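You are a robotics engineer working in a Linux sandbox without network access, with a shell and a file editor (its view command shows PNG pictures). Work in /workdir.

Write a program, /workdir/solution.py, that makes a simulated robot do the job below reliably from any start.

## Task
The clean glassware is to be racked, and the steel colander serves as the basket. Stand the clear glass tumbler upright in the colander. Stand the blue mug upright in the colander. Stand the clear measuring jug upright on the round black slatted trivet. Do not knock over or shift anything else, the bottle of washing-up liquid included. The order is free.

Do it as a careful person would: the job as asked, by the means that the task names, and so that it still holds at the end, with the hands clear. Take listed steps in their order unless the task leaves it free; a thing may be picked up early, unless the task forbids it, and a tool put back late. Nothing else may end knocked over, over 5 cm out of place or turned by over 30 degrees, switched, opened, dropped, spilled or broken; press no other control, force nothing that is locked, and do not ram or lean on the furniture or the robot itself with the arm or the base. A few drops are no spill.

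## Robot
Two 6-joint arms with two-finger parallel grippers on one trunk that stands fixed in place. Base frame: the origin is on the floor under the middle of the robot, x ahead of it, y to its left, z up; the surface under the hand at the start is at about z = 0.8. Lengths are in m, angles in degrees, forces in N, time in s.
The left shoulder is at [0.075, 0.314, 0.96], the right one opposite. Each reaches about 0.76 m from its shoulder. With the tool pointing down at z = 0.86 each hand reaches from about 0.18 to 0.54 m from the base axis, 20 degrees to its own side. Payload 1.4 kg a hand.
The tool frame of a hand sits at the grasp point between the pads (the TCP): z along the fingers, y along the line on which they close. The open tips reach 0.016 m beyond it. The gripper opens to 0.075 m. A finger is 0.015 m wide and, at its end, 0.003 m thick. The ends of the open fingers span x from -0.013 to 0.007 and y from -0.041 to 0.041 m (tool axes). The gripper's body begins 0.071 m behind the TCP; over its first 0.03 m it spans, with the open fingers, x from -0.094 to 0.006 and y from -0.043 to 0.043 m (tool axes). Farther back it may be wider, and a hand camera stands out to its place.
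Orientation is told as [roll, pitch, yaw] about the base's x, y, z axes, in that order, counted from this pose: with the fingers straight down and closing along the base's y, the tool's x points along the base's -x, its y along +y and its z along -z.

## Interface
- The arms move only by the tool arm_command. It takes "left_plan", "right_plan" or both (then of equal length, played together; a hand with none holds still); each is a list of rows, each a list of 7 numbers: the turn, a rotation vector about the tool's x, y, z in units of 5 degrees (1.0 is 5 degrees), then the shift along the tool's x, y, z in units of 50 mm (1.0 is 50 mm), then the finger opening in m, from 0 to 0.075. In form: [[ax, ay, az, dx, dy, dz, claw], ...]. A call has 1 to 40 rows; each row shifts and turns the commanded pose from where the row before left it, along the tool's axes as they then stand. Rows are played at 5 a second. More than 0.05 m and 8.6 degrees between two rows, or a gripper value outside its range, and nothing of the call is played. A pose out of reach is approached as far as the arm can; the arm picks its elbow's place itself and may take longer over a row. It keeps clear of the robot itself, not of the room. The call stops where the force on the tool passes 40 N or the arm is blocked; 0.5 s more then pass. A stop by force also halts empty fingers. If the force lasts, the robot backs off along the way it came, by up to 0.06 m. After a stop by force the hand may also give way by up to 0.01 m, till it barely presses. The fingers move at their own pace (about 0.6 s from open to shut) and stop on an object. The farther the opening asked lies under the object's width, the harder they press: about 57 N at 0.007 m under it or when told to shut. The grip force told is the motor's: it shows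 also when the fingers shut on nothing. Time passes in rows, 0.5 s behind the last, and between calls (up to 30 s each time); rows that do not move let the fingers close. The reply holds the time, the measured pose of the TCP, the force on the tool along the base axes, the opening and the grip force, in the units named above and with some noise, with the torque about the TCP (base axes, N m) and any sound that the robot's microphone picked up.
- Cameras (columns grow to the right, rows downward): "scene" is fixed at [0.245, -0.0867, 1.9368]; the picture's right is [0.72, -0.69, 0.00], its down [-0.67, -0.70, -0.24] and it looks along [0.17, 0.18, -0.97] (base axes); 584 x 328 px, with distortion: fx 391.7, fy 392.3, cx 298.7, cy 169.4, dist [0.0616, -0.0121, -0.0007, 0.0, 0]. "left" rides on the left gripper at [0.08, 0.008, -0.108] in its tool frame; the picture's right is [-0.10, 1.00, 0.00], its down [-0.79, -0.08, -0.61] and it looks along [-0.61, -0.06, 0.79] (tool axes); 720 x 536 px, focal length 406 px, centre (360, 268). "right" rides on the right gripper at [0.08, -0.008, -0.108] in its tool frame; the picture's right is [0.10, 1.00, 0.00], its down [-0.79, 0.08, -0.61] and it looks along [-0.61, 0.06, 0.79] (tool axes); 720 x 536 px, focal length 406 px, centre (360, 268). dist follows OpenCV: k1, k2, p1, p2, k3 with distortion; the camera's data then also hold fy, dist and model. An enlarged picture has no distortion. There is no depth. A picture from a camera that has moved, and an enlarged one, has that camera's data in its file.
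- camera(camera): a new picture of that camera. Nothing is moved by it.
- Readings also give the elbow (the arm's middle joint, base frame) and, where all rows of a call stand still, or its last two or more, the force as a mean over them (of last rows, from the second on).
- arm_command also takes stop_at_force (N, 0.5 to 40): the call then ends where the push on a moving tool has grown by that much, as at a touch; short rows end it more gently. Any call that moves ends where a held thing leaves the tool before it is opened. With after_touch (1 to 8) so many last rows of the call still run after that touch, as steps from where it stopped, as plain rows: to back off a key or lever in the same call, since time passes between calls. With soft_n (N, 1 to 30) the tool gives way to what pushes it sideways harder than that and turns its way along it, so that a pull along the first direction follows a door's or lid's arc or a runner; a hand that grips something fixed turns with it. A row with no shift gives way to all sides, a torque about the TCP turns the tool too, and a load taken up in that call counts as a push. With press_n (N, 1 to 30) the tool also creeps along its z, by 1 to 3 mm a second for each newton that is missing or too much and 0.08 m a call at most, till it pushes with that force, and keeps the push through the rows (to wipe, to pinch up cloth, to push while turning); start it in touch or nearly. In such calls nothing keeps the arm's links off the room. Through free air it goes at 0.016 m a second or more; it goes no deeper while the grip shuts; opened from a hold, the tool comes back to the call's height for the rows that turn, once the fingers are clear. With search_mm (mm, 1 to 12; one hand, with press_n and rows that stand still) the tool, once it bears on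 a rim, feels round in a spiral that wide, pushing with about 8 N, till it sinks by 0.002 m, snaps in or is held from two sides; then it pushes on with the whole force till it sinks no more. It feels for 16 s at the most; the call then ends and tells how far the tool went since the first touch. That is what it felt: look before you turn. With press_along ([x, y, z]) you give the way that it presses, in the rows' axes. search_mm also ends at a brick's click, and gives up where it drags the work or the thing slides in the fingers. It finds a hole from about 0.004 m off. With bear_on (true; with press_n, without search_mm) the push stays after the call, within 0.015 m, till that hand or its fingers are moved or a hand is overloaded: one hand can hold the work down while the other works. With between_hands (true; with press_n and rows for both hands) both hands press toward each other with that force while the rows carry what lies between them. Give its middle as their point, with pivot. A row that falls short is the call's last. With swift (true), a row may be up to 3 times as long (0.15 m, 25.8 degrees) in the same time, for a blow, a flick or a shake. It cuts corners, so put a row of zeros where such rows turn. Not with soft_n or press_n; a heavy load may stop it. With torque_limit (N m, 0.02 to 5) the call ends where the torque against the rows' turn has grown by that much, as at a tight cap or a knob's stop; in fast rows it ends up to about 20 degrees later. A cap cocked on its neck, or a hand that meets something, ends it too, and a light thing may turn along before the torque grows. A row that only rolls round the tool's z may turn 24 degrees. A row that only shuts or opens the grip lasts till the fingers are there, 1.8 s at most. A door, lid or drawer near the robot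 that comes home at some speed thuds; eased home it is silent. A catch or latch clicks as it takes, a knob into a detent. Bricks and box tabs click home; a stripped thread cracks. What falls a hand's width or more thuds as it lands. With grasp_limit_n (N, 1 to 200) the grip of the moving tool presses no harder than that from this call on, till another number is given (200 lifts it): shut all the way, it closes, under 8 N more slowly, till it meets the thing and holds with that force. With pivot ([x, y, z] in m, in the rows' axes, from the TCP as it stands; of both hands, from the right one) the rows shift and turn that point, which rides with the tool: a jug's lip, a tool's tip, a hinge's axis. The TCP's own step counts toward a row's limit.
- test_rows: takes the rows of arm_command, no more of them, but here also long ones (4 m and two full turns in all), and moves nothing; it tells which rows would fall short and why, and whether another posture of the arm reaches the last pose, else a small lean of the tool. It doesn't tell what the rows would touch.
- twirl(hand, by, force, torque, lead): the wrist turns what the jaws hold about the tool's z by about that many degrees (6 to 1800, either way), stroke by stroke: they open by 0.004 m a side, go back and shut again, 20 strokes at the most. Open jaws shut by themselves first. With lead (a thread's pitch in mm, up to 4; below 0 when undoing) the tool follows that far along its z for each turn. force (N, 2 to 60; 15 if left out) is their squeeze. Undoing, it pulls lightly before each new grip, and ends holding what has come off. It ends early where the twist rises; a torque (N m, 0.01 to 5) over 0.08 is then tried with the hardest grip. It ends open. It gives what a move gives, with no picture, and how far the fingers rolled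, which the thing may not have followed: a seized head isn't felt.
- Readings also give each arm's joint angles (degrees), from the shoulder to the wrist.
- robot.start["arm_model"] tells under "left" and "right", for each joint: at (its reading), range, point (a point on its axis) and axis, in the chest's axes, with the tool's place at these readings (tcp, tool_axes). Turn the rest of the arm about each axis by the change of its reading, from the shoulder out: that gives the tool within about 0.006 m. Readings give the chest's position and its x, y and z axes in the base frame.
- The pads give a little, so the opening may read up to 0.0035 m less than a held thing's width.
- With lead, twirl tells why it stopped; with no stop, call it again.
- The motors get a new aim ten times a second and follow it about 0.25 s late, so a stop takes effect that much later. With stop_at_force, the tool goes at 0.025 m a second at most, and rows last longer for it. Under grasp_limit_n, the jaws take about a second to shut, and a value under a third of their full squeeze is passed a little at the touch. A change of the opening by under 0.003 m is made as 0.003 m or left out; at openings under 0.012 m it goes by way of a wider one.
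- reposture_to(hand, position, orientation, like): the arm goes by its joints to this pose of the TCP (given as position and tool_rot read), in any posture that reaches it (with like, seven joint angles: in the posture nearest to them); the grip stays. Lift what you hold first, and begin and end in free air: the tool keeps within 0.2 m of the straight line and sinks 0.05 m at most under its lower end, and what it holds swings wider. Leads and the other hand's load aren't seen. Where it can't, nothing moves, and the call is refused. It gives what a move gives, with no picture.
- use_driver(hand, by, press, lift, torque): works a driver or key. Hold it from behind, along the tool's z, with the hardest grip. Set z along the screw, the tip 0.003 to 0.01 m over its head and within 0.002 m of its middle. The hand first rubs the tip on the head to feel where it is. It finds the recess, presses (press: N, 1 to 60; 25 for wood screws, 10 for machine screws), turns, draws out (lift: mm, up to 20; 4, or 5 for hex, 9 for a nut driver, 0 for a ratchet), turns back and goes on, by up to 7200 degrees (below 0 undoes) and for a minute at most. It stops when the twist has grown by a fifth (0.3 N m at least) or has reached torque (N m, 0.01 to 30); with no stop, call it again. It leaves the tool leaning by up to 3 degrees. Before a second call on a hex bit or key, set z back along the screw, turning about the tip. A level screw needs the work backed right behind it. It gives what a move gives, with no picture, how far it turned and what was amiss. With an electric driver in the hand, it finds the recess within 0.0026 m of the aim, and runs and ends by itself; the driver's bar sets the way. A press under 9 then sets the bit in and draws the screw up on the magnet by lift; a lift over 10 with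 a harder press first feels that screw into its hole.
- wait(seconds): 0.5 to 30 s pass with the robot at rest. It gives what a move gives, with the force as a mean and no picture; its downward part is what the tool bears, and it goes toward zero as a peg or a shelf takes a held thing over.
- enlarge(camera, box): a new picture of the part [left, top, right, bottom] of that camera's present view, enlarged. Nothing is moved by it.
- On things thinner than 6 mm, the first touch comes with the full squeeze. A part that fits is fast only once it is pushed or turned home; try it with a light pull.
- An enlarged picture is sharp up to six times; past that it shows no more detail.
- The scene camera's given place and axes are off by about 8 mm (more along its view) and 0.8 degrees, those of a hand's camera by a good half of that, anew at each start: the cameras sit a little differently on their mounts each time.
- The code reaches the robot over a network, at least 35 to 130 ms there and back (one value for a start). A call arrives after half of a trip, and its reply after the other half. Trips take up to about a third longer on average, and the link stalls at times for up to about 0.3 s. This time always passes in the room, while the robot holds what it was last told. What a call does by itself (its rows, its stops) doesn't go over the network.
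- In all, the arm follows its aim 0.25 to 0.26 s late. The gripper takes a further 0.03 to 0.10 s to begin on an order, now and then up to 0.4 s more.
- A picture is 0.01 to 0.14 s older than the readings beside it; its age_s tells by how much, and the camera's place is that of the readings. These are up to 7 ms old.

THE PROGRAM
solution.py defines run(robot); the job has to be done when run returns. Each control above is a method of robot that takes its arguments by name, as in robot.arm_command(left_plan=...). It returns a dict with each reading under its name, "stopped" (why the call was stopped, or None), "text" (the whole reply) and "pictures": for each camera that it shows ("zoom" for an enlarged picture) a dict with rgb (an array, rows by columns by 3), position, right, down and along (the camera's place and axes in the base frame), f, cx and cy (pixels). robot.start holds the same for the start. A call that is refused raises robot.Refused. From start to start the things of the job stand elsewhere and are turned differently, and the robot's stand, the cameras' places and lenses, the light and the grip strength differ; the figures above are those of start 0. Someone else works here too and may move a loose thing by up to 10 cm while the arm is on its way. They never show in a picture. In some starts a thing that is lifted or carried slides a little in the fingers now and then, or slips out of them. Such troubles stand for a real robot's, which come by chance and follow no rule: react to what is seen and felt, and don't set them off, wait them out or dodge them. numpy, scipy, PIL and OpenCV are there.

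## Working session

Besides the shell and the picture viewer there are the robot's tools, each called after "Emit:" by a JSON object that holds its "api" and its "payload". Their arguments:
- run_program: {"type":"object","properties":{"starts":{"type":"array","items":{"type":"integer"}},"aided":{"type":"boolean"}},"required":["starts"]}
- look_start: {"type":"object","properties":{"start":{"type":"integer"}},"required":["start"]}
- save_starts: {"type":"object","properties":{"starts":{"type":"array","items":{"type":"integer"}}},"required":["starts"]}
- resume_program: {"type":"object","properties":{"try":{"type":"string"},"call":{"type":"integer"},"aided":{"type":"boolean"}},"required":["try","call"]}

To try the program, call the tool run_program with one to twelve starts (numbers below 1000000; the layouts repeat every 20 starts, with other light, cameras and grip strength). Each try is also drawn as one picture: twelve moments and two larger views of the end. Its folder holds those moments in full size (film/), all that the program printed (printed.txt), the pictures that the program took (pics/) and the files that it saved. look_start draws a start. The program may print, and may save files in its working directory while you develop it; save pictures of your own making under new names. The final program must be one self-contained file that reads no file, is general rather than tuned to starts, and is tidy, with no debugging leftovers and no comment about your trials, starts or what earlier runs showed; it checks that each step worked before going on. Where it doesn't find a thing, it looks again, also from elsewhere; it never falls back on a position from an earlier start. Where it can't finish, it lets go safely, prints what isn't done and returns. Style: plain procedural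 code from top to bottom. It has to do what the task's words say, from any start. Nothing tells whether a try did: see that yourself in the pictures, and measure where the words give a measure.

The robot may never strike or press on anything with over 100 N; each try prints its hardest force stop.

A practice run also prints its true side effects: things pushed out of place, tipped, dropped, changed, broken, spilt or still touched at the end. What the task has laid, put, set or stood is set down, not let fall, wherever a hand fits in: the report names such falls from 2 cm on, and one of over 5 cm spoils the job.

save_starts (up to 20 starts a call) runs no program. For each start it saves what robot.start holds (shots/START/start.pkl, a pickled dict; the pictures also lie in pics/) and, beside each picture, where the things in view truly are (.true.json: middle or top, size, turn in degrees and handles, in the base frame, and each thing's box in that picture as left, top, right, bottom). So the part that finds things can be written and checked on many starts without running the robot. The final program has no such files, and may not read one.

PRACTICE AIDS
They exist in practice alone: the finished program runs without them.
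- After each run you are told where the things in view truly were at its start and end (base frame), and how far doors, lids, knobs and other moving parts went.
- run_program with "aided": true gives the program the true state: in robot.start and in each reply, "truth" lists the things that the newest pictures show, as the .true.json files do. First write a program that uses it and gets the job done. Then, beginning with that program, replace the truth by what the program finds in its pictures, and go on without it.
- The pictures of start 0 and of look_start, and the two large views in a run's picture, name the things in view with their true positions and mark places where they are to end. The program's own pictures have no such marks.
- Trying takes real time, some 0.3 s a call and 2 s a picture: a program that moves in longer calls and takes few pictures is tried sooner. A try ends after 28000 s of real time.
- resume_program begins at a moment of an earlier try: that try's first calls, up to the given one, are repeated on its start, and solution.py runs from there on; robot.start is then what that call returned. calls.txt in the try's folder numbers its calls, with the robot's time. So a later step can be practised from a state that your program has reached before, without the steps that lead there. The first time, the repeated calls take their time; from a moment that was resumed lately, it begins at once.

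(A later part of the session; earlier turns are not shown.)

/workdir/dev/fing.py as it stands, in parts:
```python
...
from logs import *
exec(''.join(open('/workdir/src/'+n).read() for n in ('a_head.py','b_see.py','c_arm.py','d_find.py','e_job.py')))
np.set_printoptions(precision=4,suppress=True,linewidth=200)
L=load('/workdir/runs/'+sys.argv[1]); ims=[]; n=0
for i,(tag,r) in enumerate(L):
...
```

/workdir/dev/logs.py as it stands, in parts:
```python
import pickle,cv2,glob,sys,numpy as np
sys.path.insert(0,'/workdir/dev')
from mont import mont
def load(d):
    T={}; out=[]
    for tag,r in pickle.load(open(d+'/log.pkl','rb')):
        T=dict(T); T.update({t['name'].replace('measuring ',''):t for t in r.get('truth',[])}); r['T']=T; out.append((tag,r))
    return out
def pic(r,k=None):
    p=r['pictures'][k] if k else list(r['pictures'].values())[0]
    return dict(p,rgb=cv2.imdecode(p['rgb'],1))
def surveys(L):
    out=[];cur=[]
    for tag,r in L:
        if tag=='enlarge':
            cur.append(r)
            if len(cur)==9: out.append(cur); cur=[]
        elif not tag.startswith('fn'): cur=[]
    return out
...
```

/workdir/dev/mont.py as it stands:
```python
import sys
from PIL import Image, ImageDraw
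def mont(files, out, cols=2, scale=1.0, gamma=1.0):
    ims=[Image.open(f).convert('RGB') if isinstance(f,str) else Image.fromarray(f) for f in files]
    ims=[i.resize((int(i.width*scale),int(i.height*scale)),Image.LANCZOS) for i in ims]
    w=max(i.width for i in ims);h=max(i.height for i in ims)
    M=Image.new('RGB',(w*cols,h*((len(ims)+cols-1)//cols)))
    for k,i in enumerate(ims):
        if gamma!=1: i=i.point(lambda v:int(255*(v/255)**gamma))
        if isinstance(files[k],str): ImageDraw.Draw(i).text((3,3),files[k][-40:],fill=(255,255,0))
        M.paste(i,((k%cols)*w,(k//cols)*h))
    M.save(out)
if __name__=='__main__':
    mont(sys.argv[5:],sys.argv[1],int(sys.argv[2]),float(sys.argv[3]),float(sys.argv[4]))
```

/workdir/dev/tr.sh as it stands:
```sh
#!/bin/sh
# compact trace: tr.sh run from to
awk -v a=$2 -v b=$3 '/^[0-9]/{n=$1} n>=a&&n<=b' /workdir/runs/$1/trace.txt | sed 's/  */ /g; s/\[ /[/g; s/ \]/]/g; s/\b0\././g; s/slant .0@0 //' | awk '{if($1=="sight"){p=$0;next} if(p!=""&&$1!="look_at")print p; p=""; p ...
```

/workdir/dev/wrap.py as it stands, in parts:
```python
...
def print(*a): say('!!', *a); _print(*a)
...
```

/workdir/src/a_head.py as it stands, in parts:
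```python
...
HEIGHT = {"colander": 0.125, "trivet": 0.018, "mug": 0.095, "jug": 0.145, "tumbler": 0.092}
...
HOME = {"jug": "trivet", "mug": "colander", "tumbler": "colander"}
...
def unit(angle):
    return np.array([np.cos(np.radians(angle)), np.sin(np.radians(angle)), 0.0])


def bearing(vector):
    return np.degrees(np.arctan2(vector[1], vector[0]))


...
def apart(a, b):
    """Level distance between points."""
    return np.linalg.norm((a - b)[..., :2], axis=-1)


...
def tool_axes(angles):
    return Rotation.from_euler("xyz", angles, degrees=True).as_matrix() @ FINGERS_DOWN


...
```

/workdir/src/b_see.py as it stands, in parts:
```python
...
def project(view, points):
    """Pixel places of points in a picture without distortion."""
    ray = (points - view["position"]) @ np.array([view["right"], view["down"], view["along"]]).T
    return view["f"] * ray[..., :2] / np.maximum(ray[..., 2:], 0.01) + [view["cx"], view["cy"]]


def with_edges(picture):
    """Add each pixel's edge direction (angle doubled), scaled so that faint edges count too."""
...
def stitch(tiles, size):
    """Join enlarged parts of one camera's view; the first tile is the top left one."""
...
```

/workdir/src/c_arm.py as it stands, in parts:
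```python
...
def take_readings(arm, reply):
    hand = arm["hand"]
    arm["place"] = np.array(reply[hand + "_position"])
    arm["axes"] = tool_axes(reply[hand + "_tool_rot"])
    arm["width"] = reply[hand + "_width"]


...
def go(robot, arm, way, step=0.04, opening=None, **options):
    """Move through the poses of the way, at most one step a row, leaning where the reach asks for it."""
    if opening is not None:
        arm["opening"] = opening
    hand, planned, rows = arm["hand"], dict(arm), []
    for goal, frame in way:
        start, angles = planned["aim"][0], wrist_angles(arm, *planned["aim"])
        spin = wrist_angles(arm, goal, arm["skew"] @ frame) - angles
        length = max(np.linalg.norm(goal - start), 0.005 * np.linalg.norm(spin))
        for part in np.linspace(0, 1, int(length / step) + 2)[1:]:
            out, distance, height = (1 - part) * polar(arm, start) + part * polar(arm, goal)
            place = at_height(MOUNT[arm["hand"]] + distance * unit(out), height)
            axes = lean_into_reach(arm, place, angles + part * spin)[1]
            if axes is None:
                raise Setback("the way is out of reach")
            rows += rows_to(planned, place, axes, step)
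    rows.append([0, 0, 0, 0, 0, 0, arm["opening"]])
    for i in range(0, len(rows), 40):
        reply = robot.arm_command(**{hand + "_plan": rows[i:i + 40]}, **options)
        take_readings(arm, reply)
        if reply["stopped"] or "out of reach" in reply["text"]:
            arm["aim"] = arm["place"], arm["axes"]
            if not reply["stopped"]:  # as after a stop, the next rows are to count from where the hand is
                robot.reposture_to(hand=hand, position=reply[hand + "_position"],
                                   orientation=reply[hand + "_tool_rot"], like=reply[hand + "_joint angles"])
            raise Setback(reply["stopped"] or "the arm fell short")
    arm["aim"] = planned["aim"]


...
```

Emit:
{"api": "run_program", "payload": {"starts": [130,131,132,133,134,135,136,137,138,139], "aided": true}}

```text
start 130: the program ran to its end; ended at 215 s after 149 calls; force stops 0; side effects: none; picture: runs/032_start130/film.png
truly, at the start (base frame, m): tumbler middle [0.56, 0.225, 0.846], turned -42.0 degrees; colander middle [0.491, 0.018, 0.862], turned 7.0 degrees; mug middle [0.435, 0.349, 0.847], turned -9.0 degrees; measuring jug middle [0.475, -0.277, 0.872], turned 146.0 degrees; trivet middle [0.77, -0.13, 0.809], turned -90.0 degrees; washing-up liquid middle [0.842, 0.028, 0.912], turned 145.0 degrees; right burner knob middle [0.689, 0.382, 0.851], turned to 0.0 degrees (shut 0.0, open 160.0); cup of peas middle [0.68, -0.29, 0.838], turned -90.0 degrees; top counter unit drawer middle [0.61, 0.555, 0.684], slid to 0.0 (shut 0.0, open 0.475)
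truly, at the end (base frame, m): tumbler middle [0.492, 0.065, 0.893], turned -84.0 degrees; colander middle [0.491, 0.018, 0.862], turned 7.0 degrees; mug middle [0.508, -0.017, 0.871], turned -24.0 degrees; measuring jug middle [0.743, -0.135, 0.89], turned -167.0 degrees; trivet middle [0.77, -0.13, 0.809], turned -90.0 degrees; washing-up liquid middle [0.842, 0.028, 0.912], turned 145.0 degrees
truly, parts that move: right burner knob turns from 0 (shut) to 160 (open) degrees: 0 at the start, 0 to 0 on the way, 0 at the end; top counter unit drawer slides from 0 (shut) to 475 (open) mm: 0 at the start, 0 to 0 on the way, 0 at the end; dial turns from 0 (shut) to 355 (open) degrees: 0 at the start, 0 to 0 on the way, 0 at the end
Setback: stopped in row 6 (left hand): the held thing left the tool; the commanded pose is now the measured one
END jug off 0.013 z 0.818 tilt 0; mug off 0.027 z 0.824 tilt 4; tumbler off 0.047 z 0.847 tilt 4; m-t 0.074

start 131: the program ran to its end; ended at 303 s after 224 calls; force stops 0; side effects: none; picture: runs/032_start131/film.png
truly, at the start (base frame, m): tumbler middle [0.577, 0.397, 0.846], turned 160.0 degrees; colander middle [0.52, 0.183, 0.862], turned -178.0 degrees; mug middle [0.439, 0.465, 0.847], turned 51.0 degrees; measuring jug middle [0.44, -0.17, 0.872], turned 40.0 degrees; trivet middle [0.786, -0.029, 0.809], turned 84.0 degrees; washing-up liquid middle [0.762, 0.132, 0.912], turned 29.0 degrees; cup of peas middle [0.68, -0.19, 0.838], turned -90.0 degrees; top counter unit drawer middle [0.61, 0.655, 0.684], slid to 0.0 (shut 0.0, open 0.475)
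truly, at the end (base frame, m): tumbler middle [0.508, 0.226, 0.892], turned 142.0 degrees; colander middle [0.52, 0.183, 0.862], turned -178.0 degrees; mug middle [0.545, 0.159, 0.872], turned 14.0 degrees; measuring jug middle [0.773, -0.031, 0.89], turned -158.0 degrees; trivet middle [0.786, -0.029, 0.809], turned 84.0 degrees; washing-up liquid middle [0.762, 0.132, 0.912], turned 29.0 degrees
truly, parts that move: top counter unit drawer slides from 0 (shut) to 475 (open) mm: 0 at the start, 0 to 0 on the way, 0 at the end; dial turns from 0 (shut) to 355 (open) degrees: 0 at the start, 0 to 0 on the way, 0 at the end; right burner knob turns from 0 (shut) to 160 (open) degrees: 0 at the start, 0 to 0 on the way, 0 at the end; second counter unit drawer slides from 0 (shut) to 475 (open) mm: 0 at the start, 0 to 0 on the way, 0 at the end; left burner knob turns from 0 (shut) to 160 (open) degrees: 0 at the start, 0 to 0 on the way, 0 at the end
END jug off 0.003 z 0.818 tilt 0; mug off 0.029 z 0.825 tilt 5; tumbler off 0.045 z 0.846 tilt 2; m-t 0.074

start 132: the program ran to its end; ended at 246 s after 173 calls; force stops 0; side effects: none; picture: runs/032_start132/film.png
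truly, at the start (base frame, m): tumbler middle [0.511, 0.269, 0.846], turned -118.0 degrees; colander middle [0.451, -0.037, 0.862], turned -94.0 degrees; mug middle [0.372, 0.306, 0.847], turned -25.0 degrees; measuring jug middle [0.469, -0.3, 0.872], turned 90.0 degrees; trivet middle [0.72, -0.13, 0.809], turned -90.0 degrees; washing-up liquid middle [0.684, 0.043, 0.912], turned -162.0 degrees; top counter unit drawer middle [0.56, 0.555, 0.684], slid to 0.0 (shut 0.0, open 0.475); cup of peas middle [0.63, -0.29, 0.838], turned -90.0 degrees; right burner knob middle [0.639, 0.382, 0.851], turned to 0.0 degrees (shut 0.0, open 160.0); left burner knob middle [0.639, 0.75, 0.851], turned to 0.0 degrees (shut 0.0, open 160.0); second counter unit drawer middle [0.56, 0.555, 0.562], slid to 0.0 (shut 0.0, open 0.475)
truly, at the end (base frame, m): tumbler middle [0.455, 0.009, 0.892], turned -160.0 degrees; colander middle [0.451, -0.037, 0.862], turned -94.0 degrees; mug middle [0.462, -0.075, 0.871], turned -35.0 degrees; measuring jug middle [0.715, -0.141, 0.89], turned -146.0 degrees; trivet middle [0.72, -0.13, 0.809], turned -90.0 degrees; washing-up liquid middle [0.684, 0.043, 0.912], turned -162.0 degrees
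truly, parts that move: top counter unit drawer slides from 0 (shut) to 475 (open) mm: 0 at the start, 0 to 0 on the way, 0 at the end; right burner knob turns from 0 (shut) to 160 (open) degrees: 0 at the start, 0 to 0 on the way, 0 at the end; left burner knob turns from 0 (shut) to 160 (open) degrees: 0 at the start, 0 to 0 on the way, 0 at the end; second counter unit drawer slides from 0 (shut) to 475 (open) mm: 0 at the start, 0 to 0 on the way, 0 at the end; dial turns from 0 (shut) to 355 (open) degrees: 0 at the start, 0 to 0 on the way, 0 at the end
Setback: the jug isn't where it was seen before
END jug off 0.008 z 0.818 tilt 0; mug off 0.027 z 0.824 tilt 5; tumbler off 0.046 z 0.846 tilt 1; m-t 0.074

start 133: the program ran to its end; ended at 517 s after 227 calls; force stops 0; side effects: jug tipped; jug was dropped, not set down; picture: runs/032_start133/film.png
truly, at the start (base frame, m): tumbler middle [0.511, 0.413, 0.846], turned -39.0 degrees; colander middle [0.5, 0.1, 0.862], turned -90.0 degrees; mug middle [0.372, 0.421, 0.847], turned 167.0 degrees; measuring jug middle [0.428, -0.178, 0.872], turned 168.0 degrees; trivet middle [0.72, -0.03, 0.809], turned -90.0 degrees; washing-up liquid middle [0.664, 0.115, 0.912], turned 82.0 degrees; cup of peas middle [0.63, -0.19, 0.838], turned -90.0 degrees; top counter unit drawer middle [0.56, 0.655, 0.684], slid to 0.0 (shut 0.0, open 0.475); right burner knob middle [0.639, 0.482, 0.851], turned to 0.0 degrees (shut 0.0, open 160.0); second counter unit drawer middle [0.56, 0.655, 0.562], slid to 0.0 (shut 0.0, open 0.475)
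truly, at the end (base frame, m): tumbler middle [0.483, 0.146, 0.895], turned -63.0 degrees; colander middle [0.5, 0.1, 0.862], turned -90.0 degrees; mug middle [0.491, 0.073, 0.87], turned -174.0 degrees; measuring jug middle [0.382, -0.786, 0.048], turned -83.0 degrees; trivet middle [0.72, -0.03, 0.809], turned -90.0 degrees; washing-up liquid middle [0.664, 0.115, 0.912], turned 82.0 degrees
truly, parts that move: top counter unit drawer slides from 0 (shut) to 475 (open) mm: 0 at the start, 0 to 0 on the way, 0 at the end; right burner knob turns from 0 (shut) to 160 (open) degrees: 0 at the start, 0 to 0 on the way, 0 at the end; second counter unit drawer slides from 0 (shut) to 475 (open) mm: 0 at the start, 0 to 0 on the way, 0 at the end; left burner knob turns from 0 (shut) to 160 (open) degrees: 0 at the start, 0 to 0 on the way, 0 at the end
Setback: stopped in row 13 (right hand): the held thing left the tool; the commanded pose is now the measured one
Setback: the jug isn't where it was seen before
Setback: the jug has been moved
Setback: the jug isn't where it was seen before
Setback: the jug isn't where it was seen before
Setback: the jug has been moved
Not done: the jug is not seen standing at the trivet.
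END jug off 0.816 z -0.024 tilt 86; mug off 0.027 z 0.823 tilt 2; tumbler off 0.049 z 0.849 tilt 3; m-t 0.076

start 134: the program ran to its end; ended at 419 s after 285 calls; force stops 0; side effects: none; picture: runs/032_start134/film.png
truly, at the start (base frame, m): tumbler middle [0.549, 0.273, 0.846], turned -49.0 degrees; colander middle [0.5, 0.05, 0.862], turned -90.0 degrees; mug middle [0.378, 0.305, 0.847], turned 131.0 degrees; measuring jug middle [0.447, -0.204, 0.872], turned 3.0 degrees; trivet middle [0.72, -0.08, 0.809], turned -90.0 degrees; washing-up liquid middle [0.831, 0.102, 0.912], turned -76.0 degrees; cup of peas middle [0.63, -0.24, 0.838], turned -90.0 degrees; cup of sweetcorn middle [0.755, -0.285, 0.838], turned -90.0 degrees; right burner knob middle [0.639, 0.432, 0.851], turned to 0.0 degrees (shut 0.0, open 160.0); top counter unit drawer middle [0.56, 0.605, 0.684], slid to 0.0 (shut 0.0, open 0.475)
truly, at the end (base frame, m): tumbler middle [0.483, 0.091, 0.891], turned -95.0 degrees; colander middle [0.5, 0.05, 0.862], turned -90.0 degrees; mug middle [0.499, 0.024, 0.874], turned -176.0 degrees; measuring jug middle [0.717, -0.085, 0.89], turned -146.0 degrees; trivet middle [0.72, -0.08, 0.809], turned -90.0 degrees; washing-up liquid middle [0.831, 0.102, 0.912], turned -76.0 degrees
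truly, parts that move: right burner knob turns from 0 (shut) to 160 (open) degrees: 0 at the start, 0 to 0 on the way, 0 at the end; top counter unit drawer slides from 0 (shut) to 475 (open) mm: 0 at the start, 0 to 0 on the way, 0 at the end; dial turns from 0 (shut) to 355 (open) degrees: 0 at the start, 0 to 0 on the way, 0 at the end; second counter unit drawer slides from 0 (shut) to 475 (open) mm: 0 at the start, 0 to 0 on the way, 0 at the end
Setback: stopped in row 7 (left hand): the held thing left the tool; the commanded pose is now the measured one
Setback: stopped in row 6 (left hand): the held thing left the tool; the commanded pose is now the measured one
Setback: stopped in row 6 (left hand): the held thing left the tool; the commanded pose is now the measured one
END jug off 0.010 z 0.818 tilt 0; mug off 0.031 z 0.827 tilt 7; tumbler off 0.044 z 0.845 tilt 3; m-t 0.074

start 135: the program ran to its end; ended at 175 s after 128 calls; force stops 0; side effects: none; picture: runs/032_start135/film.png
truly, at the start (base frame, m): tumbler middle [0.545, 0.269, 0.846], turned -93.0 degrees; colander middle [0.5, 0.05, 0.862], turned -90.0 degrees; mug middle [0.38, 0.318, 0.847], turned -71.0 degrees; measuring jug middle [0.476, -0.245, 0.872], turned 178.0 degrees; trivet middle [0.72, -0.08, 0.809], turned -90.0 degrees; washing-up liquid middle [0.783, 0.085, 0.912], turned -69.0 degrees; top counter unit drawer middle [0.56, 0.605, 0.684], slid to 0.0 (shut 0.0, open 0.475); cup of peas middle [0.63, -0.24, 0.838], turned -90.0 degrees; right burner knob middle [0.639, 0.432, 0.851], turned to 0.0 degrees (shut 0.0, open 160.0); left burner knob middle [0.639, 0.8, 0.851], turned to 0.0 degrees (shut 0.0, open 160.0); second counter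 unit drawer middle [0.56, 0.605, 0.562], slid to 0.0 (shut 0.0, open 0.475)
truly, at the end (base frame, m): tumbler middle [0.505, 0.097, 0.895], turned -120.0 degrees; colander middle [0.5, 0.05, 0.862], turned -90.0 degrees; mug middle [0.493, 0.01, 0.871], turned -135.0 degrees; measuring jug middle [0.721, -0.089, 0.89], turned -150.0 degrees; trivet middle [0.72, -0.08, 0.809], turned -90.0 degrees; washing-up liquid middle [0.783, 0.085, 0.912], turned -69.0 degrees
truly, parts that move: top counter unit drawer slides from 0 (shut) to 475 (open) mm: 0 at the start, 0 to 0 on the way, 0 at the end; right burner knob turns from 0 (shut) to 160 (open) degrees: 0 at the start, 0 to 0 on the way, 0 at the end; left burner knob turns from 0 (shut) to 160 (open) degrees: 0 at the start, 0 to 0 on the way, 0 at the end; second counter unit drawer slides from 0 (shut) to 475 (open) mm: 0 at the start, 0 to 0 on the way, 0 at the end; dial turns from 0 (shut) to 355 (open) degrees: 0 at the start, 0 to 0 on the way, 0 at the end
END jug off 0.014 z 0.818 tilt 0; mug off 0.027 z 0.824 tilt 4; tumbler off 0.047 z 0.849 tilt 3; m-t 0.074

start 136: the program ran to its end; ended at 227 s after 161 calls; force stops 0; side effects: none; picture: runs/032_start136/film.png
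truly, at the start (base frame, m): tumbler middle [0.508, 0.263, 0.846], turned -101.0 degrees; colander middle [0.5, 0.05, 0.862], turned -90.0 degrees; mug middle [0.471, 0.403, 0.847], turned 65.0 degrees; measuring jug middle [0.389, -0.217, 0.872], turned 137.0 degrees; trivet middle [0.739, -0.074, 0.809], turned -177.0 degrees; washing-up liquid middle [0.791, 0.082, 0.912], turned 26.0 degrees; cup of peas middle [0.63, -0.24, 0.838], turned -90.0 degrees; cup of sweetcorn middle [0.755, -0.285, 0.838], turned -90.0 degrees; right burner knob middle [0.639, 0.432, 0.851], turned to 0.0 degrees (shut 0.0, open 160.0); wooden spatula middle [0.81, 0.2, 0.806], turned -2.0 degrees
truly, at the end (base frame, m): tumbler middle [0.491, 0.094, 0.892], turned -122.0 degrees; colander middle [0.5, 0.05, 0.862], turned -90.0 degrees; mug middle [0.528, 0.02, 0.871], turned -7.0 degrees; measuring jug middle [0.737, -0.084, 0.89], turned -141.0 degrees; trivet middle [0.739, -0.074, 0.809], turned -177.0 degrees; washing-up liquid middle [0.791, 0.082, 0.912], turned 26.0 degrees
truly, parts that move: right burner knob turns from 0 (shut) to 160 (open) degrees: 0 at the start, 0 to 0 on the way, 0 at the end; dial turns from 0 (shut) to 355 (open) degrees: 0 at the start, 0 to 0 on the way, 0 at the end; top counter unit drawer slides from 0 (shut) to 475 (open) mm: 0 at the start, 0 to 0 on the way, 0 at the end; second counter unit drawer slides from 0 (shut) to 475 (open) mm: 0 at the start, 0 to 0 on the way, 0 at the end; left burner knob turns from 0 (shut) to 160 (open) degrees: 0 at the start, 0 to 0 on the way, 0 at the end
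END jug off 0.009 z 0.818 tilt 0; mug off 0.029 z 0.824 tilt 6; tumbler off 0.045 z 0.846 tilt 2; m-t 0.074

start 137: the program ran to its end; ended at 233 s after 159 calls; force stops 0; side effects: none; picture: runs/032_start137/film.png
truly, at the start (base frame, m): tumbler middle [0.549, 0.256, 0.846], turned -141.0 degrees; colander middle [0.458, 0.018, 0.862], turned -1.0 degrees; mug middle [0.408, 0.382, 0.847], turned 142.0 degrees; measuring jug middle [0.415, -0.266, 0.872], turned -109.0 degrees; trivet middle [0.72, -0.13, 0.809], turned -90.0 degrees; washing-up liquid middle [0.771, 0.057, 0.912], turned 117.0 degrees; cup of peas middle [0.63, -0.29, 0.838], turned -90.0 degrees; cup of sweetcorn middle [0.755, -0.335, 0.838], turned -90.0 degrees; right burner knob middle [0.639, 0.382, 0.851], turned to 0.0 degrees (shut 0.0, open 160.0); top counter unit drawer middle [0.56, 0.555, 0.684], slid to 0.0 (shut 0.0, open 0.475)
truly, at the end (base frame, m): tumbler middle [0.466, 0.066, 0.894], turned -180.0 degrees; colander middle [0.458, 0.018, 0.862], turned -1.0 degrees; mug middle [0.475, -0.007, 0.871], turned 8.0 degrees; measuring jug middle [0.708, -0.133, 0.89], turned -164.0 degrees; trivet middle [0.72, -0.13, 0.809], turned -90.0 degrees; washing-up liquid middle [0.771, 0.057, 0.912], turned 117.0 degrees
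truly, parts that move: right burner knob turns from 0 (shut) to 160 (open) degrees: 0 at the start, 0 to 0 on the way, 0 at the end; top counter unit drawer slides from 0 (shut) to 475 (open) mm: 0 at the start, 0 to 0 on the way, 0 at the end; dial turns from 0 (shut) to 355 (open) degrees: 0 at the start, 0 to 0 on the way, 0 at the end; second counter unit drawer slides from 0 (shut) to 475 (open) mm: 0 at the start, 0 to 0 on the way, 0 at the end; left burner knob turns from 0 (shut) to 160 (open) degrees: 0 at the start, 0 to 0 on the way, 0 at the end
END jug off 0.002 z 0.818 tilt 0; mug off 0.028 z 0.824 tilt 4; tumbler off 0.049 z 0.848 tilt 4; m-t 0.076

start 138: the program ran to its end; ended at 405 s after 228 calls; force stops 0; side effects: mug tipped; mug was dropped, not set down; mug was let fall 7 cm into its place; picture: runs/032_start138/film.png
truly, at the start (base frame, m): tumbler middle [0.528, 0.341, 0.846], turned 117.0 degrees; colander middle [0.486, -0.033, 0.862], turned 179.0 degrees; mug middle [0.495, 0.177, 0.847], turned 89.0 degrees; measuring jug middle [0.458, -0.284, 0.872], turned -29.0 degrees; trivet middle [0.753, -0.105, 0.809], turned 0.0 degrees; washing-up liquid middle [0.732, 0.037, 0.912], turned -23.0 degrees; cup of peas middle [0.68, -0.29, 0.838], turned -90.0 degrees; top counter unit drawer middle [0.61, 0.555, 0.684], slid to 0.0 (shut 0.0, open 0.475); right burner knob middle [0.689, 0.382, 0.851], turned to 0.0 degrees (shut 0.0, open 160.0); second counter unit drawer middle [0.61, 0.555, 0.562], slid to 0.0 (shut 0.0, open 0.475); cup of sweetcorn middle [0.805, -0.335, 0.838], turned -90.0 degrees
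truly, at the end (base frame, m): tumbler middle [0.489, -0.057, 0.868], turned 77.0 degrees; colander middle [0.486, -0.033, 0.862], turned 179.0 degrees; mug middle [0.654, 0.184, 0.831], turned 88.0 degrees; measuring jug middle [0.744, -0.108, 0.89], turned -148.0 degrees; trivet middle [0.753, -0.105, 0.809], turned 0.0 degrees; washing-up liquid middle [0.732, 0.037, 0.912], turned -23.0 degrees
truly, parts that move: top counter unit drawer slides from 0 (shut) to 475 (open) mm: 0 at the start, 0 to 0 on the way, 0 at the end; right burner knob turns from 0 (shut) to 160 (open) degrees: 0 at the start, 0 to 0 on the way, 0 at the end; second counter unit drawer slides from 0 (shut) to 475 (open) mm: 0 at the start, 0 to 0 on the way, 0 at the end; dial turns from 0 (shut) to 355 (open) degrees: 0 at the start, 0 to 0 on the way, 0 at the end
Setback: stopped in row 7 (left hand): the held thing left the tool; the commanded pose is now the measured one
Setback: stopped in row 8 (left hand): the held thing left the tool; the commanded pose is now the measured one
Setback: the mug lies where the hand can't get at it
Setback: the mug lies where the hand can't get at it
Setback: the mug lies where the hand can't get at it
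Setback: the mug lies where the hand can't get at it
Setback: the mug lies where the hand can't get at it
Not done: the mug is not seen standing at the colander.
END jug off 0.006 z 0.818 tilt 0; mug off 0.259 z 0.783 tilt 89; tumbler off 0.024 z 0.822 tilt 0; m-t 0.276

start 139: the program ran to its end; ended at 265 s after 180 calls; force stops 0; side effects: none; picture: runs/032_start139/film.png
truly, at the start (base frame, m): tumbler middle [0.544, 0.24, 0.846], turned 84.0 degrees; colander middle [0.5, 0.0, 0.862], turned -90.0 degrees; mug middle [0.428, 0.244, 0.847], turned 177.0 degrees; measuring jug middle [0.4, -0.338, 0.872], turned -40.0 degrees; trivet middle [0.72, -0.13, 0.809], turned -90.0 degrees; washing-up liquid middle [0.855, 0.03, 0.912], turned -100.0 degrees; cup of peas middle [0.63, -0.29, 0.838], turned -90.0 degrees; cup of sweetcorn middle [0.755, -0.335, 0.838], turned -90.0 degrees; right burner knob middle [0.639, 0.382, 0.851], turned to 0.0 degrees (shut 0.0, open 160.0); top counter unit drawer middle [0.56, 0.555, 0.684], slid to 0.0 (shut 0.0, open 0.475)
truly, at the end (base frame, m): tumbler middle [0.5, 0.046, 0.893], turned 56.0 degrees; colander middle [0.5, 0.0, 0.862], turned -90.0 degrees; mug middle [0.482, -0.026, 0.872], turned 173.0 degrees; measuring jug middle [0.716, -0.135, 0.89], turned -139.0 degrees; trivet middle [0.72, -0.13, 0.809], turned -90.0 degrees; washing-up liquid middle [0.855, 0.03, 0.912], turned -100.0 degrees
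truly, parts that move: right burner knob turns from 0 (shut) to 160 (open) degrees: 0 at the start, 0 to 0 on the way, 0 at the end; top counter unit drawer slides from 0 (shut) to 475 (open) mm: 0 at the start, 0 to 0 on the way, 0 at the end; dial turns from 0 (shut) to 355 (open) degrees: 0 at the start, 0 to 0 on the way, 0 at the end; second counter unit drawer slides from 0 (shut) to 475 (open) mm: 0 at the start, 0 to 0 on the way, 0 at the end
Setback: the fingers got no proper hold
END jug off 0.008 z 0.818 tilt 0; mug off 0.028 z 0.825 tilt 4; tumbler off 0.046 z 0.847 tilt 1; m-t 0.074
```

```bash
cd /workdir; cat > dev/slips.py <<'EOF'
import sys,glob,os; sys.path.insert(0,'/workdir/dev')
from logs import *
exec(''.join(open('/workdir/src/'+n).read() for n in ('a_head.py','b_see.py','c_arm.py')))
np.set_printoptions(precision=0,suppress=True,linewidth=200)
def tp(T,n): t=T[n]; return np.array(t['centre'])-{'mug':.019,'jug':.0145}.get(n,0)*unit(t['yaw'])
for d in sorted(sum([glob.glob('/workdir/runs/'+a) for a in sys.argv[1:]],[])):
    if not os.path.exists(d+'/log.pkl') or 'left the tool' not in open(d+'/printed.txt').read(): continue
    L=[(t,r) for t,r in load(d) if not t.startswith('fn')]
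    for i,(t,r) in enumerate(L):
        if t=='arm_command' and r['stopped'] and 'left the tool' in r['stopped']:
            h='left' if '(left' in r['stopped'] else 'right'; p=[x for tt,x in L[:i] if tt=='arm_command'][-1]
            hp=np.array(p[h+'_position']); n=min(HOME,key=lambda n:apart(tp(p['T'],n),hp) if n in p['T'] else 9)
            e=[x for tt,x in L[i:] if tt=='enlarge']
            if len(e)<9: continue
            e=e[8]['T']; a=tp(p['T'],n); q=np.array(r[h+'_position']); m=tp(e,n)-a; side=bearing(hp-a); ax=tool_axes(p[h+'_tool_rot'])
            print(d[14:].replace('start',''),n[:3],'row',r['stopped'].split()[3],f"w{p[h+'_width']*1000:.0f}>{r[h+'_width']*1000:.0f} g{p[h+'_grip_force']:.0f} from z{(a[2]-HEIGHT[n]/2-.8)*1000:.0f} rise{(q-hp)[2]*1000:.0f} side{side:.0f} head{bearing(ax[:,2]):.0f} | at stop t{r['T'][n]['tilt']} | moved {apart(m,0*m)*1000:.0f}@{bearing(m):.0f} t{e[n]['tilt']} z{tp(e,n)[2]:.2f}")
EOF
python3 dev/slips.py '01[0-9]_*' '032_*'
```

```text
010_15 tum row 9 w6>0 g52 from z1 rise126 side87 head-8 | at stop t87 | moved 112@87 t87 z0.84
012_41 mug row 7 w9>0 g55 from z0 rise106 side163 head76 | at stop t110 | moved 303@140 t89 z0.03
012_49 mug row 6 w7>0 g57 from z0 rise94 side124 head35 | at stop t0 | moved 40@161 t0 z0.85
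012_53 mug row 10 w7>0 g53 from z0 rise162 side143 head56 | at stop t90 | moved 44276@-80 t75 z-60.01
016_62 jug row 10 w21>0 g55 from z0 rise122 side-174 head12 | at stop t40 | moved 133@-177 t40 z0.85
016_65 tum row 6 w7>0 g31 from z1 rise85 side90 head-1 | at stop t0 | moved 18@119 t0 z0.85
016_78 jug row 6 w5>3 g25 from z0 rise60 side-84 head10 | at stop t5 | moved 18@35 t0 z0.87
016_78 mug row 5 w7>4 g47 from z1 rise41 side2 head-97 | at stop t3 | moved 46@59 t0 z0.85
016_81 mug row 5 w7>5 g11 from z2 rise85 side-49 head39 | at stop t0 | moved 45@-68 t0 z0.85
016_81 tum row 5 w6>0 g17 from z-0 rise77 side99 head7 | at stop t0 | moved 20@117 t0 z0.85
016_93 tum row 7 w6>0 g31 from z1 rise104 side103 head13 | at stop t0 | moved 40@-100 t0 z0.85
018_108 jug row 6 w22>0 g53 from z147 rise5 side-139 head43 | at stop t84 | moved 461@-131 t86 z0.05
018_108 tum row 14 w7>0 g12 from z-0 rise179 side101 head5 | at stop t87 | moved 45093@-80 t86 z-60.00
032_130 tum row 6 w7>0 g13 from z1 rise72 side86 head-11 | at stop t0 | moved 7@-8 t0 z0.85
032_133 jug row 13 w21>0 g53 from z-1 rise129 side171 head-13 | at stop t52 | moved 594@-96 t86 z0.05
032_134 mug row 7 w7>0 g45 from z1 rise107 side19 head-73 | at stop t0 | moved 33@7 t0 z0.85
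032_134 tum row 6 w6>0 g31 from z1 rise88 side89 head-7 | at stop t0 | moved 29@115 t0 z0.85
032_134 mug row 6 w7>0 g38 from z23 rise65 side51 head-43 | at stop t0 | moved 3@88 t0 z0.87
032_138 mug row 7 w7>0 g18 from z2 rise96 side-2 head-100 | at stop t0 | moved 32@-22 t0 z0.85
032_138 mug row 8 w7>0 g38 from z1 rise143 side9 head-88 | at stop t89 | moved 137@4 t89 z0.83
```

```bash
cd /workdir; dev/tr.sh 032_start133 11 52 165 | cut -c1-165 | head -32
```

```text
12 t17 rack_jug r14 [.346 -.158 1.017] e [1 2 -3] [0 -19 -12] F [3 1 1] w .065 jug[.442 -.181 .945]t0 
 mount right (1, -6, 1)
 look_at jug [.443 -.189 .941] err [1. -8. -3.] yaw 167 s .69 skew 3.8@-18
14 t20 rack_jug r7 [.328 -.162 .914] e [1 0 3] [1 -36 -14] F [3 1 2] w .065 jug[.442 -.181 .945]t0 
 moved_by jug [. . .]
17 t22 close_on r5 [.357 -.168 .885] e [1 1 4] [0 -37 -14] F [-1 0 2] w .065 jug[.442 -.181 .945]t0 
18 t24 close_on r1 [.357 -.168 .885] e [1 1 4] [1 -37 -14] F [1 0 2] w .0214 jug[.442 -.181 .945]t0 
19 t27 rack_jug r19 [.385 -.149 1.013] e [-12 -2 -37] [1 -36 -14] F [-1 1 1] w .0 jug[.212 -.304 .579]t52 stopped in row 13 (right hand): the held thing left the too
!! Setback: stopped in row 13 (right hand): the held thing left the tool; the commanded pose is now the measured one
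20 t31 park r16 [.151 -.554 1.071] e [-1 0 1] [-3 -13 -70] F [-1 6 -5] w .0 jug[.38 -.772 .12]t86 heard: thud, thud
 survey col [.496 .1 .925] 1.01 | tri [.712 -.03 .818] 1.09 | mug [.389 .425 .895] 1.53 y168 | tum [.509 .416 .892] 1.01
30 t52 view_from_above l27 [.303 .122 1.023] e [0 -2 -2] [-1 -20 -36] F [4 -2 2] w .075 jug[.38 -.772 .12]t86 
 mount left (-1, 4, -10)
 sight jug [.542 -.102 .96] err [161. 670. 839.] slant 1.3@51 yaw -10 s .40
32 t61 park l27 [.155 .553 1.068] e [2 -1 -2] [0 -15 69] F [0 -3 -6] w .075 jug[.38 -.772 .12]t86 
33 t64 view_from_above r10 [.342 -.404 1.022] e [0 -1 -2] [0 -16 -20] F [4 -2 3] w .075 jug[.38 -.772 .12]t86 
 mount right (1, -8, -1)
 sight jug [.559 -.491 .914] err [179. 280. 794.] slant .1@-48 yaw 96 s .47
35 t67 view_from_above r8 [.356 -.261 1.025] e [-1 -2 0] [2 -16 8] F [5 1 2] w .075 jug[.38 -.772 .12]t86 
 sight jug [.621 -.246 .944] err [240. 526. 824.] slant .0@179 yaw 132 s .77
37 t74 park r21 [.152 -.553 1.069] e [0 1 -1] [-3 -13 -69] F [1 3 -3] w .075 jug[.38 -.772 .12]t86 
== work jug
38 t82 take r17 [.544 -.273 1.045] e [-1 -2 6] [5 -27 -26] F [0 -2 1] w .04 jug[.38 -.772 .12]t86 
 sight jug [.656 -.224 .928] err [276. 548. 807.] slant 18.4@60 yaw 128 s .42
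!! Setback: the jug isn't where it was seen before
40 t86 park r16 [.152 -.557 1.069] e [0 -3 -1] [-3 -13 -70] F [2 -3 2] w .04 jug[.38 -.772 .12]t86 
 survey col [.491 .099 .925] 1.01 | tri [.712 -.03 .818] 1.09 | mug [.389 .425 .895] 1.53 y168 | tum [.509 .417 .892] 1.03
50 t107 view_from_above l27 [.302 .123 1.022] e [0 -1 -2] [0 -20 -36] F [3 -2 2] w .075 jug[.38 -.772 .12]t86 
 sight jug [.55 -.103 .96] err [170. 668. 839.] slant .2@-116 yaw -11 s .38
52 t116 park l27 [.154 .553 1.066] e [1 -1 -4] [0 -15 69] F [0 -1 -2] w .075 jug[.38 -.772 .12]t86 
```

```bash
cd /workdir; ls runs/032_start133/film; python3 dev/mont.py /tmp/f.png 2 1.0 0.8 $(ls runs/032_start133/film/*.png | head -4)
```

```text
00_0s.png
01_20s.png
02_61s.png
03_87s.png
04_123s.png
05_174s.png
06_217s.png
07_273s.png
08_332s.png
09_401s.png
10_461s.png
11_517s.png
```

View /tmp/f.png

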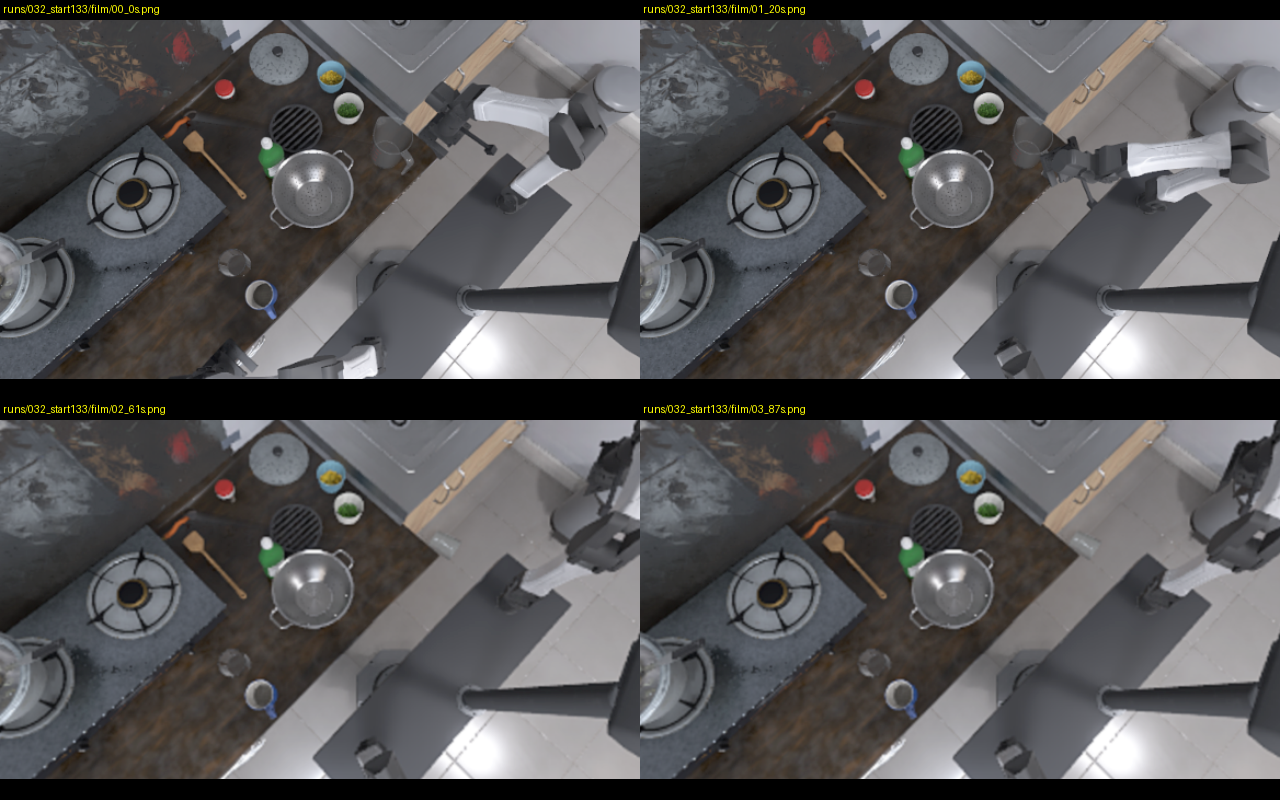

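```bash
cd /workdir; python3 - <<'EOF'
import json,glob,numpy as np
def unit(a): return np.array([np.cos(np.radians(a)),np.sin(np.radians(a))])
for k in range(20):
    T={}
    for f in glob.glob(f'shots/{k}/pics/*.true.json'):
        j=json.load(open(f)); j=j if isinstance(j,list) else j.get('things',j)
        T.update({t['name']:t for t in j})
    if k==0:
        for n in ('colander','cup of peas','cup of sweetcorn','measuring jug','mug','washing-up liquid'): print(n,{a:b for a,b in T[n].items() if a not in('box','name')})
    if 'cup of peas' not in T: print(k,'no peas'); continue
    c=np.array(T['colander']['centre'][:2]); p=np.array(T['cup of peas']['centre'][:2]); y=T['colander']['yaw']; tr=np.array(T['trivet']['centre'][:2])
    pts=[c+.117*unit(a) for a in range(0,360,3)]+[c+s*(.148*unit(y)+w*unit(y+90)) for s in(1,-1) for w in(-.025,0,.025)]+[c+s*(.137*unit(y)+w*unit(y+90)) for s in(1,-1) for w in(-.036,.036)]
    print(k,f"gap {min(np.linalg.norm(q-p) for q in pts)-.045:.3f} col-peas {np.linalg.norm(c-p):.3f} yaw {y:.0f} col {(c-p).round(2)} tri {(tr-p).round(2)} jug {(np.array(T['measuring jug']['centre'][:2])-p).round(2)}")
EOF
```

```text
colander {'centre': [0.443, 0.043, 0.862], 'size': [0.3, 0.236, 0.125], 'yaw': 173.0, 'tilt': 0, 'foot_top_z': [0.8, 0.925], 'handles': [[0.297, 0.062, 0.921], [0.589, 0.024, 0.921]]}
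cup of peas {'centre': [0.63, -0.24, 0.838], 'size': [0.096, 0.094, 0.075], 'yaw': -90.0, 'tilt': 0, 'foot_top_z': [0.8, 0.875]}
cup of sweetcorn {'centre': [0.755, -0.285, 0.838], 'size': [0.096, 0.094, 0.075], 'yaw': -90.0, 'tilt': 0, 'foot_top_z': [0.8, 0.875]}
measuring jug {'centre': [0.437, -0.254, 0.872], 'size': [0.173, 0.12, 0.145], 'yaw': 60.0, 'tilt': 0, 'foot_top_z': [0.8, 0.945], 'handles': [[0.478, -0.185, 0.88]]}
mug {'centre': [0.391, 0.348, 0.847], 'size': [0.116, 0.078, 0.095], 'yaw': -1.0, 'tilt': 0, 'foot_top_z': [0.8, 0.895], 'handles': [[0.444, 0.347, 0.855]]}
washing-up liquid {'centre': [0.868, 0.07, 0.912], 'size': [0.078, 0.05, 0.225], 'yaw': 49.0, 'tilt': 0, 'foot_top_z': [0.8, 1.025]}
0 gap 0.177 col-peas 0.339 yaw 173 col [-0.19  0.28] tri [0.09 0.16] jug [-0.19 -0.01]
1 gap 0.212 col-peas 0.374 yaw -2 col [-0.18  0.33] tri [0.1  0.16] jug [-0.19 -0.01]
2 gap 0.132 col-peas 0.318 yaw -90 col [-0.13  0.29] tri [0.09 0.16] jug [-0.17  0.02]
3 gap 0.151 col-peas 0.313 yaw -4 col [-0.18  0.26] tri [0.12 0.2 ] jug [-0.2  -0.01]
4 gap 0.132 col-peas 0.318 yaw -90 col [-0.13  0.29] tri [0.09 0.16] jug [-0.2  -0.02]
5 gap 0.185 col-peas 0.347 yaw 171 col [-0.19  0.29] tri [0.09 0.16] jug [-0.2  -0.03]
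6 gap 0.215 col-peas 0.377 yaw 2 col [-0.19  0.32] tri [0.07 0.16] jug [-0.16  0.02]
7 gap 0.132 col-peas 0.318 yaw -90 col [-0.13  0.29] tri [0.09 0.16] jug [-0.17  0.03]
8 gap 0.132 col-peas 0.318 yaw -90 col [-0.13  0.29] tri [0.09 0.16] jug [-0.17 -0.03]
9 gap 0.132 col-peas 0.318 yaw -90 col [-0.13  0.29] tri [0.09 0.18] jug [-0.21  0.02]
10 gap 0.199 col-peas 0.361 yaw 7 col [-0.19  0.31] tri [0.09 0.16] jug [-0.21  0.01]
11 gap 0.244 col-peas 0.406 yaw -178 col [-0.16  0.37] tri [0.11 0.16] jug [-0.24  0.02]
12 gap 0.145 col-peas 0.310 yaw -94 col [-0.18  0.25] tri [0.09 0.16] jug [-0.16 -0.01]
13 gap 0.132 col-peas 0.318 yaw -90 col [-0.13  0.29] tri [0.09 0.16] jug [-0.2   0.01]
14 gap 0.132 col-peas 0.318 yaw -90 col [-0.13  0.29] tri [0.09 0.16] jug [-0.18  0.04]
15 gap 0.132 col-peas 0.318 yaw -90 col [-0.13  0.29] tri [0.09 0.16] jug [-0.15 -0.01]
16 gap 0.132 col-peas 0.318 yaw -90 col [-0.13  0.29] tri [0.11 0.17] jug [-0.24  0.02]
17 gap 0.191 col-peas 0.353 yaw -1 col [-0.17  0.31] tri [0.09 0.16] jug [-0.22  0.02]
18 gap 0.160 col-peas 0.322 yaw 179 col [-0.19  0.26] tri [0.07 0.18] jug [-0.22  0.01]
19 gap 0.132 col-peas 0.318 yaw -90 col [-0.13  0.29] tri [0.09 0.16] jug [-0.23 -0.05]
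```

```bash
cd /workdir; cat dev/collect.py | head -30; cat > dev/ortho.py <<'EOF'
import sys,glob,os; sys.path.insert(0,'/workdir/dev')
from logs import *
exec(''.join(open('/workdir/src/'+n).read() for n in ('a_head.py','b_see.py','c_arm.py','d_find.py')))
ims=[]; z=float(sys.argv[1])
for d in sys.argv[2:]:
    tiles=surveys(load('/workdir/runs/'+d))[0]; T=tiles[-1]['T']; v=stitch([with_edges(pic(t)) for t in tiles],(1752,984)); p=np.array(T['cup of peas']['centre'])
    X,Y=np.meshgrid(p[0]+np.arange(0.3,-0.36,-0.0015),p[1]+np.arange(0.95,-0.15,-0.0015),indexing='ij')
    px=(project(v,np.dstack([X,Y,0*X+z]))-0.5).astype(np.float32); im=cv2.remap(v['rgb'],px,None,cv2.INTER_LINEAR)
    for x in np.arange(-.3,.31,.1):
        for y in np.arange(-.1,.91,.1): cv2.circle(im,(int((0.95-y)/.0015),int((0.3-x)/.0015)),1,(255,255,0),-1)
    ims.append(im)
mont(ims,'/tmp/f.png',2,1.0,0.65)
EOF
python3 dev/ortho.py 0.885 032_start133 032_start135 032_start137 032_start138
```

```text
import sys; sys.path.insert(0,'dev')
from logs import *
out=[];sv=[]
for d in sorted(sys.argv[1:]):
    L=load(d); cam=None; now={}
    for i,(t,r) in enumerate(L):
        if 'time_s' in r: now=r['time_s']
        if t=='camera' and 'scene' not in r['pictures']: cam=dict(r,time_s=now)
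        if t=='fn sight' and not (out and out[-1]['cam'] is cam and out[-1]['args'][1]==r['args'][1]):
            out.append(dict(run=d[5:].replace('start',''),cam=cam,args=r['args'],out=r['out'],T=cam['T'],held=r['args'][0]['width']<0.025))
    for s in surveys(L): sv.append((d[5:].replace('start',''),s))
pickle.dump(out,open('/tmp/sights.pkl','wb')); pickle.dump(sv,open('/tmp/surveys.pkl','wb')); print(len(out),len(sv))
```

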